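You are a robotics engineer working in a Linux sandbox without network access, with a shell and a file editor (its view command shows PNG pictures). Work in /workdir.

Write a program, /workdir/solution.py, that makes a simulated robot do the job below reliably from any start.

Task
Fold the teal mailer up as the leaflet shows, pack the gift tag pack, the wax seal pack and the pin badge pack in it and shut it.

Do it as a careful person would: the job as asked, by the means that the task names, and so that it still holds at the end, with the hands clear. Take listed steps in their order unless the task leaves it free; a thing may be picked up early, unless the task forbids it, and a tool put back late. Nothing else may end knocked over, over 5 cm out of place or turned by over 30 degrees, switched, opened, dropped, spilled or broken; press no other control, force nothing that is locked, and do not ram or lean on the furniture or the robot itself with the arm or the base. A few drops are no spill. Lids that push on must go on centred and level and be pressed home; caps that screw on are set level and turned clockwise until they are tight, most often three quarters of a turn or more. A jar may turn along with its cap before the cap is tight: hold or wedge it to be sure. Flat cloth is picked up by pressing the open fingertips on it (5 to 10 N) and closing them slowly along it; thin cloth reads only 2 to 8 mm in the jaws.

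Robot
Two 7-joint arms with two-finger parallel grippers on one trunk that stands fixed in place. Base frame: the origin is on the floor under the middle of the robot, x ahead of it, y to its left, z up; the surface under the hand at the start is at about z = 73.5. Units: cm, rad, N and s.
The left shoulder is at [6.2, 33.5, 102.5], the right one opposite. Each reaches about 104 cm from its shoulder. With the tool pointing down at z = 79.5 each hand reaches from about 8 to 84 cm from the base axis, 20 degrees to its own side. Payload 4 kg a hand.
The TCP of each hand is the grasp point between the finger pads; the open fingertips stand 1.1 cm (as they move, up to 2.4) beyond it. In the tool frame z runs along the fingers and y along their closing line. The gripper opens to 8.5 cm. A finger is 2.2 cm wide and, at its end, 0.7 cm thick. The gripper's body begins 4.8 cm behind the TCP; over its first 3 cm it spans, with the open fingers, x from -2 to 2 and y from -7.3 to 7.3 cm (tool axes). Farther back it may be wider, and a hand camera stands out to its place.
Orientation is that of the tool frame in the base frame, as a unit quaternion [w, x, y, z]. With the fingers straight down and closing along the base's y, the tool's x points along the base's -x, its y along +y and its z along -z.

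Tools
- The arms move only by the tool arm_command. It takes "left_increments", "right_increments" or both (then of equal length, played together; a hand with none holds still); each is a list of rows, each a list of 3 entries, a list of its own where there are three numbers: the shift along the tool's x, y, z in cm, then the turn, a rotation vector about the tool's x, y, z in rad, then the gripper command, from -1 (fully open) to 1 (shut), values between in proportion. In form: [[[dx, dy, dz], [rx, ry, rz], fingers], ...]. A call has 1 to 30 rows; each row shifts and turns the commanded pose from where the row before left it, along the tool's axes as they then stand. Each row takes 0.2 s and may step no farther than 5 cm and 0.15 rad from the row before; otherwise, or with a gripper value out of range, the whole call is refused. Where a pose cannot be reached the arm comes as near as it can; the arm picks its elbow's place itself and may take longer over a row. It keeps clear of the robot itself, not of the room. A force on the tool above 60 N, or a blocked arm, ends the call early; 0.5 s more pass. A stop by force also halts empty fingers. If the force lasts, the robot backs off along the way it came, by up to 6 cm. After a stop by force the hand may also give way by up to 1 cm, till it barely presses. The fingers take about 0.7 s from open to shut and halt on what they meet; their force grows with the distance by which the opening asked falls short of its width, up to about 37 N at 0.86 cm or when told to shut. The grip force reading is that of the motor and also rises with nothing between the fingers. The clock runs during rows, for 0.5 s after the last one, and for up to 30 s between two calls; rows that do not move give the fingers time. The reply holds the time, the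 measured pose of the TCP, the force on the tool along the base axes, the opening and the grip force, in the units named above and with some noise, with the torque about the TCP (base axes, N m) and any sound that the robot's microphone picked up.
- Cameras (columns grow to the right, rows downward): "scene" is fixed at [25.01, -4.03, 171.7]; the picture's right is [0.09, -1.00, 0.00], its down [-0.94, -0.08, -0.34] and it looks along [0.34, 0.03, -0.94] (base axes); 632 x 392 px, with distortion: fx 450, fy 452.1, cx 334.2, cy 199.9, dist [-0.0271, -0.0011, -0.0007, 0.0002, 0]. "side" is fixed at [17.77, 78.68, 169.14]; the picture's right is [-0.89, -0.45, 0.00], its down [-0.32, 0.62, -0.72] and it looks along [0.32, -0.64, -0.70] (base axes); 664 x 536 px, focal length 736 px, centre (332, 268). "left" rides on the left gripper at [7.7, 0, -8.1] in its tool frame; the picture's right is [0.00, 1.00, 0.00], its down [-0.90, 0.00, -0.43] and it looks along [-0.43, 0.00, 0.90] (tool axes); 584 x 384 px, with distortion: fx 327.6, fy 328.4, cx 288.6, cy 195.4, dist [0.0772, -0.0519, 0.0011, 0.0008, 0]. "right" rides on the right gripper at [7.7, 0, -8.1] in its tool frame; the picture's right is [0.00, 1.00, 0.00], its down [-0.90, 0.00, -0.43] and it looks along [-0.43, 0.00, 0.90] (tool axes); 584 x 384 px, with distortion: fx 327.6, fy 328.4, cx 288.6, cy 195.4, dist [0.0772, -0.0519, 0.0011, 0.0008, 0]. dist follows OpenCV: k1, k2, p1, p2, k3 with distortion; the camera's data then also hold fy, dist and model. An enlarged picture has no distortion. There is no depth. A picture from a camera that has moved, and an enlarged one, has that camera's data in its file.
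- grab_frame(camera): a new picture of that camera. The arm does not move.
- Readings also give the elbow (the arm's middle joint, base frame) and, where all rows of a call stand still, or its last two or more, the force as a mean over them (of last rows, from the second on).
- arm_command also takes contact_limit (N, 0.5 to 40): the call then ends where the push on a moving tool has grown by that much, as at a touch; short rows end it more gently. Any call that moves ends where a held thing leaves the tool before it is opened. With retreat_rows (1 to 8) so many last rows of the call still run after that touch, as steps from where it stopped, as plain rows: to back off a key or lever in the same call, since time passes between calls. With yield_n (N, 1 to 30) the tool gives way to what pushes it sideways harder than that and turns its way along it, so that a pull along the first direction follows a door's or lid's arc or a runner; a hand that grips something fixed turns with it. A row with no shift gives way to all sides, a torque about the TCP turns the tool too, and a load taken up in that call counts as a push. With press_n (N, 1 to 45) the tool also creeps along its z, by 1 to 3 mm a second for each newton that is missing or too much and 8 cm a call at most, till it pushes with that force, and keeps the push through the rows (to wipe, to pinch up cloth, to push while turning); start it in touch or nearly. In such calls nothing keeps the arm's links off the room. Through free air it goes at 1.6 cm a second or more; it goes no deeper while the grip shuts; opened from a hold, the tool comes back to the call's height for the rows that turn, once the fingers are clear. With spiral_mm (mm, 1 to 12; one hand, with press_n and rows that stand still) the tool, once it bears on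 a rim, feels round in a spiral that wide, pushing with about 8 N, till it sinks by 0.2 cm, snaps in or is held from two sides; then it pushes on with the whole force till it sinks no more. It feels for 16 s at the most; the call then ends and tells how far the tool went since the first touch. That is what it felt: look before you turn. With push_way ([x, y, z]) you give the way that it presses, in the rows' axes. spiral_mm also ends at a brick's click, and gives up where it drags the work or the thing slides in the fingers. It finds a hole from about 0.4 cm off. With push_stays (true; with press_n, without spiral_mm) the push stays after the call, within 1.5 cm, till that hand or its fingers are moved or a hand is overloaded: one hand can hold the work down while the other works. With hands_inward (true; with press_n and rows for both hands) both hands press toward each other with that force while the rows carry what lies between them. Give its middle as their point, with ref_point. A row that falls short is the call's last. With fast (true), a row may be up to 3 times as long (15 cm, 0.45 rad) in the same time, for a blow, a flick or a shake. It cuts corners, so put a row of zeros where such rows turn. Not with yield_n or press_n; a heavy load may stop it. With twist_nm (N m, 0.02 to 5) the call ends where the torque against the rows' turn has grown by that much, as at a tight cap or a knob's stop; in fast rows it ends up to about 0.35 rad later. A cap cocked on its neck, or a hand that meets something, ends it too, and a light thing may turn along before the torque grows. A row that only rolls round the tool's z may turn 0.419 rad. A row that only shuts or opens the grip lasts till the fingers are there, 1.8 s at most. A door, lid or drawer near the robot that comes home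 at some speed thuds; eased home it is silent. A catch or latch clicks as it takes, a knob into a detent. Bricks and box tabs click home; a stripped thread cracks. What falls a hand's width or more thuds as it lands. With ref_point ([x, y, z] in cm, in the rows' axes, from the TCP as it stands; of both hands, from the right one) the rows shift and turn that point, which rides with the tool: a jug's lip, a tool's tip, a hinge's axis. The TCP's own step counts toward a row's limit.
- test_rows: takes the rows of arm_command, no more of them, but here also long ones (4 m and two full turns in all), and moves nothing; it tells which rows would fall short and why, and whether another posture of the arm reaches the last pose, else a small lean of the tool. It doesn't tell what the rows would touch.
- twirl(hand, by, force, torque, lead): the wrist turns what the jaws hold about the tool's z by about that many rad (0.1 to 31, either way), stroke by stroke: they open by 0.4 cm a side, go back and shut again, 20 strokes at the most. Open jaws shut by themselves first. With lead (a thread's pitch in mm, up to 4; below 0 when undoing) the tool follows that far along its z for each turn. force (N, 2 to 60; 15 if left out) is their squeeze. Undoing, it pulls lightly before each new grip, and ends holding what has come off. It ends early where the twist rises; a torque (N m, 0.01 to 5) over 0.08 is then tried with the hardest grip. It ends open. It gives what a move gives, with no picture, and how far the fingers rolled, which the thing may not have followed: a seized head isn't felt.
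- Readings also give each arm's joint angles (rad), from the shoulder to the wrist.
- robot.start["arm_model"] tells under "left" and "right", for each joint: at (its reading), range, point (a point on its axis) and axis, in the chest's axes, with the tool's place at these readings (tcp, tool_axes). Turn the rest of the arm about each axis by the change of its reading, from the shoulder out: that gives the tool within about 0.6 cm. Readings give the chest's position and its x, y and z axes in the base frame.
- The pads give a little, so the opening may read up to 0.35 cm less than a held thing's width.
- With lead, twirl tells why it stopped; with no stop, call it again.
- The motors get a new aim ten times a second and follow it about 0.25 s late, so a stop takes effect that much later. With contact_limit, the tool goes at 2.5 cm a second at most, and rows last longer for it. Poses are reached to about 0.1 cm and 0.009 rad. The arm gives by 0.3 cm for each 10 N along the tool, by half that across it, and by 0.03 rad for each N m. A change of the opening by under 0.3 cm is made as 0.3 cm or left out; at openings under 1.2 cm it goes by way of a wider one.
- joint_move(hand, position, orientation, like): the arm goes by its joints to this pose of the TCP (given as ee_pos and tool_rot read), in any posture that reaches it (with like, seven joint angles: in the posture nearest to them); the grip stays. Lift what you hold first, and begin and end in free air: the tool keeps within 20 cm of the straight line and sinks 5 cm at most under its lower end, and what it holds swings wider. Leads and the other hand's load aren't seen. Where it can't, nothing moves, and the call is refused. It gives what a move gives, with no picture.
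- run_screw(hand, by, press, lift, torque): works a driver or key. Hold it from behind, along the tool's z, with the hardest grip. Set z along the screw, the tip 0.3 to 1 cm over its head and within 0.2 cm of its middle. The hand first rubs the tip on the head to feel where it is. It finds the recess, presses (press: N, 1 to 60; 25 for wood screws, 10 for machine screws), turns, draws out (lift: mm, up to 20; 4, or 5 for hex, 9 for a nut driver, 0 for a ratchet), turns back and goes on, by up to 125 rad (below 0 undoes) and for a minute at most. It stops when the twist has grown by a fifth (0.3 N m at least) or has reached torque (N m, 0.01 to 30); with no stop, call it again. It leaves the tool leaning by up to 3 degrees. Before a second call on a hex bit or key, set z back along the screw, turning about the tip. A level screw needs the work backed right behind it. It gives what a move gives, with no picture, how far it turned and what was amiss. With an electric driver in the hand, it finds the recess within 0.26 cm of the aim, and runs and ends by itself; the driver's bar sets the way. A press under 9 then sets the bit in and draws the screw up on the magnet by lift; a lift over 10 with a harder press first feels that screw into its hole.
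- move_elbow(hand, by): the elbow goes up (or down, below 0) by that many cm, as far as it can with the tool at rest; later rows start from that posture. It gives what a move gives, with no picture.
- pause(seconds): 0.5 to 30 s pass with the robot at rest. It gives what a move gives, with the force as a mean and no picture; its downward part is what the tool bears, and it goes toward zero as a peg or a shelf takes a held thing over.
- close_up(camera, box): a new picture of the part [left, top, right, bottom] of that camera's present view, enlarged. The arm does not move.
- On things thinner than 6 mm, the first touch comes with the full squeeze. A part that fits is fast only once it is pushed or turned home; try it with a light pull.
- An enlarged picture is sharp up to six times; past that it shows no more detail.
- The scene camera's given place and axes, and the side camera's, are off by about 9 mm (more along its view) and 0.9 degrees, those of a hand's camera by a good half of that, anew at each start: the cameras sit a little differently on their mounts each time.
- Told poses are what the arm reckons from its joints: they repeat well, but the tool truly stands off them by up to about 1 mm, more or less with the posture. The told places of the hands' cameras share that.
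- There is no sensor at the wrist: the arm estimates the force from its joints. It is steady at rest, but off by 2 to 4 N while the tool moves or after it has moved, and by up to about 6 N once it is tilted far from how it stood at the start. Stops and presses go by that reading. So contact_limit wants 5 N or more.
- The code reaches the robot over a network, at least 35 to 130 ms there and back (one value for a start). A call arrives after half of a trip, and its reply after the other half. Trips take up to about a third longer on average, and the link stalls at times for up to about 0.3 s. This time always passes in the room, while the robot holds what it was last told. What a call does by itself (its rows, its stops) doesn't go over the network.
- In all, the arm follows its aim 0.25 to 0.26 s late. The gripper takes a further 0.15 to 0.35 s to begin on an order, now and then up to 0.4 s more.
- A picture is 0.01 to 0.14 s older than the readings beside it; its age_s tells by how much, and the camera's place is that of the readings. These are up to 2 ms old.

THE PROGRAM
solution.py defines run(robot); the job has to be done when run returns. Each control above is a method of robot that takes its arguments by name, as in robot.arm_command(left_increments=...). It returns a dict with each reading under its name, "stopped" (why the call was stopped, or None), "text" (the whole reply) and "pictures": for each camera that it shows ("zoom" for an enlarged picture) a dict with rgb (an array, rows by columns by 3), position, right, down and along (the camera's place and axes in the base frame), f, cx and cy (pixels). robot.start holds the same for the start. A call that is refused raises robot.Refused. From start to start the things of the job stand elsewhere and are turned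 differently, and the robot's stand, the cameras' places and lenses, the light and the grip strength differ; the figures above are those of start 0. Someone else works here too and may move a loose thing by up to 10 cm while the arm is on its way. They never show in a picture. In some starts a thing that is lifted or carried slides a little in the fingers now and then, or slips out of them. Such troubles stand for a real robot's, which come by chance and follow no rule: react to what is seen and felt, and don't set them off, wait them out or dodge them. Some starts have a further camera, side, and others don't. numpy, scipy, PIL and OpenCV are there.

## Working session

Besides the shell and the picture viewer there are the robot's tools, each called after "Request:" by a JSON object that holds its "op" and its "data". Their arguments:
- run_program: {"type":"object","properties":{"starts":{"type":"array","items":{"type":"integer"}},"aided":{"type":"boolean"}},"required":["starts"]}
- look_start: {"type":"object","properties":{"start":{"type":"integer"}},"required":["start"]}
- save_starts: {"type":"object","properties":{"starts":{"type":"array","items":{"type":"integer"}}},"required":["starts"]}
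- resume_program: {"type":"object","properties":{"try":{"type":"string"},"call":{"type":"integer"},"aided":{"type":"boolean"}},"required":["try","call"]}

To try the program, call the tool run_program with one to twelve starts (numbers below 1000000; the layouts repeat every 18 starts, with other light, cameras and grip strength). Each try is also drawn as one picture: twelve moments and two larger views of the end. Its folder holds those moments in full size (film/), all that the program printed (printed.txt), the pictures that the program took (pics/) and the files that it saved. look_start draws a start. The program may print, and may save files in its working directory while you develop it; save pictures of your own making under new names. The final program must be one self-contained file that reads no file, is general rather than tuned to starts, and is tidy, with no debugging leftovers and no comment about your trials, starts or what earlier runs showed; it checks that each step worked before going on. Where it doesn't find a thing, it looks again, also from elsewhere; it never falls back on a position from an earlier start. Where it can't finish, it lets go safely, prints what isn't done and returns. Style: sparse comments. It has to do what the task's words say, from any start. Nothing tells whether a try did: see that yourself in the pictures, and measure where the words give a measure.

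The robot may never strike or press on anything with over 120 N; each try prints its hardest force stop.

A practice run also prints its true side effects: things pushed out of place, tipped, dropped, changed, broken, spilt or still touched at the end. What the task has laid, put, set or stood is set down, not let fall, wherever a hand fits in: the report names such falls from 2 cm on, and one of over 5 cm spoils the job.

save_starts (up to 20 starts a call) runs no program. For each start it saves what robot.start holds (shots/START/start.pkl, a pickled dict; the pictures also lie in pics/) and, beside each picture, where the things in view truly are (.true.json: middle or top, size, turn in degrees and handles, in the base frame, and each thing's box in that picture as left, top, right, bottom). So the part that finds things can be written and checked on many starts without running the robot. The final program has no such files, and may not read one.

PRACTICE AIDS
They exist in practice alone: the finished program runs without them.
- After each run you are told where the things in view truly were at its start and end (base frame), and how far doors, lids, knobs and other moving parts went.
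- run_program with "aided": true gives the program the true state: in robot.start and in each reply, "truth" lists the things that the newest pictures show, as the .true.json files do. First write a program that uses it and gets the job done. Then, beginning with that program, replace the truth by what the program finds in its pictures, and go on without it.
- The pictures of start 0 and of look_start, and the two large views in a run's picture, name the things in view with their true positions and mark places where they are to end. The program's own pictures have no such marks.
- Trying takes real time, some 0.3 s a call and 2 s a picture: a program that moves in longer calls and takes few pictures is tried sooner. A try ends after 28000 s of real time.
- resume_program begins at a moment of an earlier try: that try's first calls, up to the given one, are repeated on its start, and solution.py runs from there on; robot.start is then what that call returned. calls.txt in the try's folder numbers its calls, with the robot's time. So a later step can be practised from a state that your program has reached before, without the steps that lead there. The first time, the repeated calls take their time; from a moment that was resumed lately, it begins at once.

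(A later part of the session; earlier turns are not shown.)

```bash
cd /workdir && for f in e e2 e3 f3 dbg loc vt data; do echo "=== $f"; cat dev/$f.py; done
```

```text
=== e
POSTURE = {LEFT: [0, 0.5, -0.6, 1.4, 0.3, 1.3, 2.5], RIGHT: [-0.4, 0.6, -1.0, 1.45, 0.45, 1.4, 2.5]}
def hinge_frame(R, name=None):
    if name:
        for c in ('left', 'right'): snap(R, c, f'{name}_{c}')
    snap(R,'scene',name and name+'_scene'); t=R.th; yaw=truebox(R).yaw
    if t['teal mailer']['tilt'] < 5: return truebox(R)
    p=A(t['back wall']['pivot'])
    return Frame([p[0]-5.9*cos(yaw),p[1]-5.9*sin(yaw),73.5],yaw)
def fix(R,n,a):
    if not REAL: s=R.r; s.m.qpos_spring[s.m.joint(n).qposadr[0]]=np.radians(a); s.peak[s.J.index(n)]=np.radians(a/.58+14.5); s.tick(20)
def drag0(H, B, C):
    W = Frame([0, 0, 0]); M = lean()
    def at(f, s, z): return W(Frame(B.o + f * (C.o - B.o), B.yaw + f * (C.yaw - B.yaw)).point([2, s * 13, z]), M)
    H.go({s: [at(0, s, 5), at(0, s, 0.5)] for s in HAND}, 4)
    drag(H, B, C)
    H.go({s: [H.here(s, [0, 0, 3]), H.here(s, [0, s * 4, 14])] for s in HAND}, 4)
def run(robot):
    R = Tap(robot); H = Hands(R); B = truebox(R); W = Frame([0, 0, 0])
    if REAL:
        for s in HAND: H.travel(s, W([48, s * 26, 102], lean(), 8.5), POSTURE[s])
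    show(H, 'ready', HAND); snap(R, 'scene', 'ready_scene')
    C = Frame([49.3, -5, 73.5]) if B.o[0] > 47 else Frame([43.8, -1.5, 73.5])
    for i in range(3):
        if np.linalg.norm(B.o - C.o) < .5 and abs(B.yaw) < 2: break
        drag0(H, B, C); B = hinge_frame(R, 'dragged'); B = truebox(R); show(H, 'flat')
    lift_base(H, B); B=hinge_frame(R, 'lifted'); show(H, 'lifted'); hold_side(H,B,RIGHT,27); B=hinge_frame(R); show(H,'held',HAND)
    back_wall(H, B); fix(R,'back wall',83); B=hinge_frame(R, 'back'); show(H, 'back')
    front_wall(H,B,LEFT); fix(R,'front wall',83); B=hinge_frame(R, 'front'); show(H, 'front')
    H.go({LEFT:[B([-11,8,13],lean(15,10,[-1,-1,0]))]},4.5)
    ear(H,B,LEFT,FRONT); B=hinge_frame(R, 'lf'); show(H, 'lf')
    H.go({LEFT:[B([6,21,10],flank(LEFT,55),3)]},4.5)
    ear(H,B,LEFT,BACK); B=hinge_frame(R, 'lb'); show(H, 'lb')
    H.go({LEFT:[B([0,17.6,6],flank(LEFT,40),7.5)]},4); hold_side(H,B,LEFT)
    rise(H,RIGHT); H.go({RIGHT:[B([8,-20,9],flank(RIGHT,60),3)]},4)
    ear(H,B,RIGHT,BACK); B=hinge_frame(R, 'rb'); show(H, 'rb')
    H.go({RIGHT:[B([-6,-20,10],flank(RIGHT,45),3)]},4.5)
    ear(H,B,RIGHT,FRONT); B=hinge_frame(R, 'rf'); show(H, 'rf')
    sides(R, H, C.o[0] - 8.3)
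=== e2
def finish_side(R, H, B, s):
    leave = [front_grip(B, -s, 3)] * 3 + [front_grip(B, -s, 3, 7), B([-3, -s * 19, 18], flank(-s, 50), 5)]
    if s == RIGHT:
        H.go({-s: leave, s: [B([0, s * 23, 12], flank(s, 42))]}, 4); hold_lid(H, B, -s)
    else: H.go({s: [B([0, s * 23, 12], flank(s, 42))]}, 4)
    roll_side(H, B, s); lock_side(H, B, s)
    if s == RIGHT: free_lid(H, B, -s)
    else: H.go({-s: leave}, 4)
    B = hinge_frame(R, f'locked{s}'); show(H, 'locked'); return B
def one_side(R, H, B, s, edge):
    H.go({-s: [B([-3, -s * 11, 13], flank(-s, 25), 4), front_grip(B, -s, 5, 7), front_grip(B, -s, 5)] + [front_grip(B, -s)] * 3}); show(H, 'gripped', HAND)
    curl_side(H, B, s, edge); hinge_frame(R, f'curled{s}'); show(H, 'curled')
    return finish_side(R, H, B, s)
def sides(R, H, edge):
    B = hinge_frame(R)
    H.loaded.add(LEFT); rise(H, LEFT); H.go({LEFT: [B([-2, 16, 13], flank(LEFT, 35), 5)], RIGHT: [B([-3, -24, 10], flank(RIGHT, 42))]}, 4)
    for s in (RIGHT, LEFT): B = one_side(R, H, B, s, edge)
    return B
=== e3
def shoulder(s): return A([6.2, s * 33.5, 73.5])
def rake(H, s, P, size):
    d = P.o - shoulder(s); r = np.linalg.norm(d); F = Frame(P.o, np.degrees(np.arctan2(d[1], d[0])))
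    depth = (size[0] * abs(cos(P.yaw - F.yaw)) + size[1] * abs(sin(P.yaw - F.yaw))) / 2
    M = lean(0, max(12, np.degrees(np.arcsin((r + depth + 2.5 - 69) / 33))))
    H.go({s: [F([-12, 0, 14], M, 3), F([0, 0, 6], M, 3), F([depth + 2.5, 0, 3], M, 3), F([depth + 2.5, 0, 0.5], M, 3)]}, 4)
    H.go({s: [F([depth + 1.1 + 64 - r, 0, 0.5], M, 3)]}, 1.5)
    H.go({s: [F([depth + 2 + 64 - r, 0, 0.5], M, 3), F([depth + 2 + 64 - r, 0, 5], M, 3), F([64 - r, 0, 14], lean(), 6)]}, 4); show(H, 'raked', [s])
def packs(R, H, B):
    H.go({RIGHT: [B([0, -24, 22], lean(-25, 0, [-1, 1, 0]), 7), B([-2, -26, 24], lean(), 7)],
          LEFT: [B([-3, 14, 16], lean(0, 10), 7), B([-2, 26, 24], lean(), 7)]}, 4)
    for n, name in enumerate(('gift tag pack', 'pin badge pack', 'wax seal pack')):
        for _ in range(3):
            snap(R, 'scene'); t = R.th[name]; w = t['size'][1]; s = LEFT if t['centre'][1] > B.o[1] else RIGHT
            P = Frame([*t['centre'][:2], 73.5], s * ((s * t['yaw'] + 35) % 180 - 35)); M = lean()
            if np.linalg.norm(P.o - shoulder(s)) < 68: break
            H.go({s: [B([8, s * 26, 26], M, 3), Frame(P.o)([-10, 0, 26], lean(0, 15), 3)]}, 4.5); snap(R, HAND[s], f'far{n}')
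            rake(H, s, P, t['size']); snap(R, HAND[s])
        H.go({s: [P([0, 0, 20], M, w + 2.4), P([0, 0, 12], M, w + 2.4)]}, 4.5); snap(R, HAND[s], f'over{n}')
        H.go({s: [P([0, 0, 1], M, w + 2.4)] + [P([0, 0, 0.35], M, w - 0.4)] * 4 + [P([0, 0, 3], M, w - 0.4)]}, 3, True); show(H, name, [s])
        print('grip', H.last[HAND[s] + '_gripper_force'])
        z = 0.3 + 1.6 * n + 0.35
        p = B.local(P.o); y = s * max(24, abs(p[1])); F = Frame(B.point([p[0], y, 0]), P.yaw)
        H.go({s: [F([0, 0, 3], M, w - 0.4), B([-3, y, 3], M, w - 0.4), B([-3, s * 17, 8], M, w - 0.4), B([-3, 0, 8], M, w - 0.4), B([0, 0, 8], M, w - 0.4)]}, 4, True); snap(R, HAND[s], f'held{n}')
        H.go({s: [B([0.2, 0, z + 1], M, w - 0.4)]}, 3, True)
        print(H.go({s: [B([0.2, 0, z - 0.3], M, w - 0.4)]}, 0.3, True, contact_limit=6)); show(H, 'set', [s])
        H.go({s: [H.here(s, [0, 0, 0], w + 1.5)] * 3 + [B([0, 0, 9], M, w + 1.5), B([-3, s * 4, 15], M, w + 1.5)]}, 4); snap(R, HAND[s], f'packed{n}')
        H.go({s: [B([-3, s * 22, 22], M, 7)]}, 4); print(R.th[name])
def lids(R, H, B):
    H.go({RIGHT: [B([-2, -22, 18], flank(RIGHT, 45))], LEFT: [B([0, 22, 18], lean(30, 0, [-1, -1, 0]), 4)]}, 4)
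    hold_lid(H, B, LEFT, 87, 90)
    tuck(H, B, RIGHT); hinge_frame(R, 'tuck'); show(H, 'tuck rest')
    right = wing(H, B, RIGHT)
    H.go({LEFT: [lid_grip(B, LEFT, 87, 4, lid=90)] * 3 + [lid_grip(B, LEFT, 87, 4, 11, lid=90)]})
    left = wing(H, B, LEFT)
    H.go({LEFT: left, RIGHT: right}); hinge_frame(R, 'wings'); show(H, 'wings', HAND)
def closing(R, H):
    B = truebox(R); backstop(H, B, LEFT); show(H, 'backstop', HAND); shut(H, B, RIGHT); H.go({LEFT: [H.here(LEFT, [3, 2, 2]), H.here(LEFT, [3, 12, 12])]}); hinge_frame(R, 'shut'); show(H, 'end')
def run(robot):
    R = Tap(robot); H = Hands(R); B = hinge_frame(R)
    B = finish_side(R, H, B, RIGHT)
    if R.th['right outer wall']['now'] < 80: return
    B = one_side(R, H, B, LEFT, 41)
    if R.th['left outer wall']['now'] < 80: return
    packs(R, H, B); lids(R, H, hinge_frame(R)); closing(R, H)
=== f3


LID = A([6.2, 0, 6.46])
LID_LENGTH, WING_Y = 11.29, 8.2


def tuck(H, B, s):
    M = flank(s, 60)

    def at(angle, out):
        return B(LID + [out * cos(angle) - 3.8 * sin(angle), s * 4, LID_LENGTH + 3.8 * cos(angle) + out * sin(angle)], M)

    H.go({s: [B([5, s * 19, 21], M), B([11, s * 13, 21], M), at(0, 4)]}, 4)
    arc = [at(a, 1.0) for a in (0, 25, 50, 75, 100)]
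    H.go({s: arc + arc[-1:]}); show(H, 'tuck', HAND)
    H.go({s: [at(75, 1.2), at(50, 2.0), B([5, s * 12, 24], M)]})


def wing(H, B, s):
    """Folds the wing flat onto the lid and keeps hold of both."""
    M = flank(s, 60)
    at, fold, away = flap_poses(B, s, BACK, LID + [0, s * WING_Y, 5.6], M)
    H.go({s: [at(-1, 11), at(-5, 9), at(-5, 3), at(-2.4, 3.2)]}, 4)
    H.go({s: fold}); show(H, 'wing', HAND)
    return [at(2.6, -3.5, 0.3)] * 2 + [at(3.8, -1.5, 0.3), at(4.2, 1, 0.3), at(4.2, 3, 1.5), at(4.2, 9, 2.0)]


def backstop(H, B, s):
    M = lean(s * 38, -20)
    H.go({s: [B([9, s * 20, 13], lean(s * 45, -10, [-1, -s, 0])), B([12, s * 13, 9], M), B([11, s * 5, 5.5], M), B([7.9, s * 5, 5.2], M)]}, 4)


def shut(H, B, s):
    """Takes the lid's front corner between two fingers and steers the tuck flap in."""
    def corner(lid):
        return A([6.9, -s * 4, 6.43]) + LID_LENGTH * A([-cos(lid), 0, sin(lid)])

    def by_rear(tip, forward, width):
        return B(tip - A([cos(forward), 0, sin(forward)]) * width / 2, lean(0, forward, -s * EY), width)

    def straddle(lid, fold, r, forward, slack=0.0):
        a = lid - fold
        front = A([-r * cos(a) + 0.15 * sin(a), 0, r * sin(a) + 0.15 * cos(a)])
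        gap = min(8.4, (0.15 - front @ [sin(lid), 0, cos(lid)]) / sin(lid + forward) + slack)
        return by_rear(corner(lid) + front + A([cos(forward), 0, sin(forward)]) * gap, forward, gap)

    def on_lid(lid, forward):
        return by_rear(corner(lid) + [3.2 * cos(lid), 0, 0.15 - 3.2 * sin(lid)], forward, 4.6)

    first = straddle(92, 48, 4.2, 0, 5)
    H.go({s: [(first[0] + [0, s * 10, 5], lean(s * 25, 0, -s * EY), 8.4), (first[0] + [0, 0, 3], *first[1:])]}, 4)
    for w in ((92, 52, 4.2, 0, 5), (82, 70, 4.2, 0, 4), (69, 86, 4.2, 5, 2.5), (56, 100, 4, 14, 1.0), (44, 111, 3.7, 22, 0.2), (33, 116, 3.4, 25), (23, 113, 3.1, 25)):
        H.go({s: [straddle(*w)] * 2}, 2); show(H, str(w[:2]), [s])
    H.go({s: [on_lid(19, 10), on_lid(13, -6), on_lid(4, -10)]}, 1.5); show(H, 'down', [s])
    press(H, s, 10, rows=6, stay=False); show(H, 'pressed', [s])
    H.go({s: [H.here(s, [0, 0, 4]), H.here(s, [0, s * 3, 12])]}, 2); show(H, 'free', [s])
=== dbg
import builtins, pickle
np.set_printoptions(precision=2, suppress=True, linewidth=200)
REAL = 'SIM' not in globals()
if REAL:
    _log = open('log.txt', 'w')
    def print(*a, **k):
        builtins.print(*a, **k, file=_log); _log.flush()
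class Tap:
    def __init__(s, r):
        s.r = r; s.start = r.start; s.Refused = r.Refused; s.th = {}; s.n = 0; s.take(r.start); s.all = open('calls_full.txt', 'w')
    def take(s, r):
        s.now = {t['name'].replace('teal mailer ', ''): t for t in r.get('truth', [])}; s.th.update(s.now)
    def __getattr__(s, k):
        def f(**a):
            r = getattr(s.r, k)(**a); s.take(r); s.n += 1
            if REAL:
                s.all.write(f"#{s.n} {k} {r['text']}\n"); s.all.flush()
                extra = [l for l in r['text'].split('\n') if l.strip() and l.split(':')[0] not in r and not l.startswith(('picture', 'truth'))]
                if extra and k not in ('grab_frame', 'close_up', 'test_rows'): print(f'  #{s.n}', ' '.join(extra)[:260])
            elif r.get('text'): print('  ', r['text'])
            return r
        return f
def short(k): return ''.join(w[0] for w in k.split()) if ' ' in k else k
def show(H, tag, hs=()):
    R = H.robot; m = R.now.get('teal mailer')
    o = f"{tag} #{R.n} t={H.last['t']} " + (f"box {m['centre']} {(m['yaw']+270)%360-180:.0f} t{m['tilt']:.0f} " if m else '')
    o += ' '.join(f"{short(k)}={t['now']:.0f}" for k, t in sorted(R.now.items()) if 'now' in t and abs(t['now']) > 1.5)
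    for s in hs:
        e = H.off(s, H.cmd[s]); o += f" |{HAND[s][0]} e{e[0]:.2f},{e[1]:.1f} F{H.force(s).round(0)} w{H.width(s)}"
        if REAL: o += f" q{A(H.last[HAND[s]+'_joint angles'])}"
    print(o)
def truebox(R):
    m = R.th['teal mailer']; return Frame([*m['centre'][:2], 73.5], (m['yaw'] + 270) % 360 - 180)
def snap(R, cam, name=None):
    p = R.grab_frame(camera=cam)['pictures'][cam]
    if name and REAL:
        cv2.imwrite(name + '.png', p['rgb'][..., ::-1]); pickle.dump((p, R.now), open(name + '.pkl', 'wb'))
    return p
=== loc
import sys,time,os; sys.path.insert(0,'/workdir/dev'); os.chdir('/tmp')
from sim import Sim
SIM=1
def load(*fs):
    for f in fs: exec(compile(open(f'/workdir/dev/{f}.py').read(),f,'exec'),globals())
load('core','dbg')
=== vt
import sys,time,os,pickle,glob; sys.path.insert(0,'/workdir/dev')
def load(*fs):
    for f in fs: exec(compile(open(f'/workdir/dev/{f}.py').read(),f,'exec'),globals())
load('core','see')
from data import shot
np.set_printoptions(precision=2,suppress=True,linewidth=220)
class FakeH(Hands):
    def __init__(s,last): s.last=last
def draw(state,view,scale=1,reach=.5):
    im=np.uint8(view.rgb).copy(); im=(255*(im/255)**.7).astype('u1'); im=cv2.resize(im,None,fx=scale,fy=scale)
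    o,P,a=CARD.edges(state,view); g=view.offsets(P,a,reach)
    for uv,x in zip(view.pixels(P),g):
        cv2.circle(im,tuple(np.int32((uv+.5)*scale*8-4).tolist()),12,(0,0,255) if abs(x)<.12 else (255,255,0) if abs(x)<.25 else (255,0,0),-1,cv2.LINE_AA,3)
    e=cv2.resize(view.evidence(),im.shape[1::-1],interpolation=0)==0; im[e]=im[e]*.6+A([100,0,100])*.8
    return im
def sheet(name,ims,cols,w=480):
    ims=[cv2.resize(i,(w,int(w*.657)),interpolation=cv2.INTER_AREA) for i in ims]
    while len(ims)%cols: ims.append(ims[0]*0)
    cv2.imwrite(name,np.vstack([np.hstack(ims[i:i+cols]) for i in range(0,len(ims),cols)])[...,::-1])
import re,json
def readings(run):
    out=[]
    for blk in re.split(r'(?m)^#\d+ ',open(run+'/calls_full.txt').read()):
        d={}
        for l in blk.split('\n'):
            m=re.match(r'((?:left|right)_[a-z_ ]+): (.*)',l)
            if m:
                try: d[m.group(1)]=json.loads(m.group(2))
                except Exception: pass
        if 'left_ee_pos' in d: out.append(d)
    return out
TN={'front wall':'front wall','back wall':'back wall','lid':'lid','tuck':'tuck flap'}
for s_,h_ in HAND.items():
    TN.update({('ear',s_,FRONT):h_+' front ear',('ear',s_,BACK):h_+' back ear',('wing',s_):h_+' lid wing',('outer',s_):h_+' outer wall',('top',s_):h_+' wall top',('inner',s_):h_+' inner wall'})
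def true_state(T):
    st=np.full(19,np.nan); m=T.get('teal mailer')
    if m: st[:3]=*m['centre'][:2],(m['yaw']+270)%360-180
    for n,k in TN.items():
        if k in T: st[2+CARD.names.index(n)]=T[k]['now']
    return st
def snapshot(run,name,err):
    P={};T={}
    for c in('left','right','scene'):
        P[c],t=pickle.load(open(f'{run}/{name}_{c}.pkl','rb')); T.update(t)
    def d(r): 
        H=FakeH(r); return sum(np.linalg.norm(H.pose(s)[0]+H.pose(s)[1]@[7.7,0,-8.1]-P[HAND[s]]['position']) for s in HAND)
    r=min(readings(run),key=d); balls=robot_balls(FakeH(r))
    return [View(P[c],np.eye(3) if c=='scene' else None,err[c],balls) for c in P],true_state(T),T
=== data
import pickle,json,numpy as np,glob
def shot(i):
    s=pickle.load(open(f'/workdir/shots/{i}/start.pkl','rb')); T={}
    for c in s['pictures']:
        t=json.load(open(f'/workdir/shots/{i}/pics/000_{c}.true.json'))
        for x in [v for v in t.values() if isinstance(v,list)][0]: T[x['name']]=x
    return s,T
```

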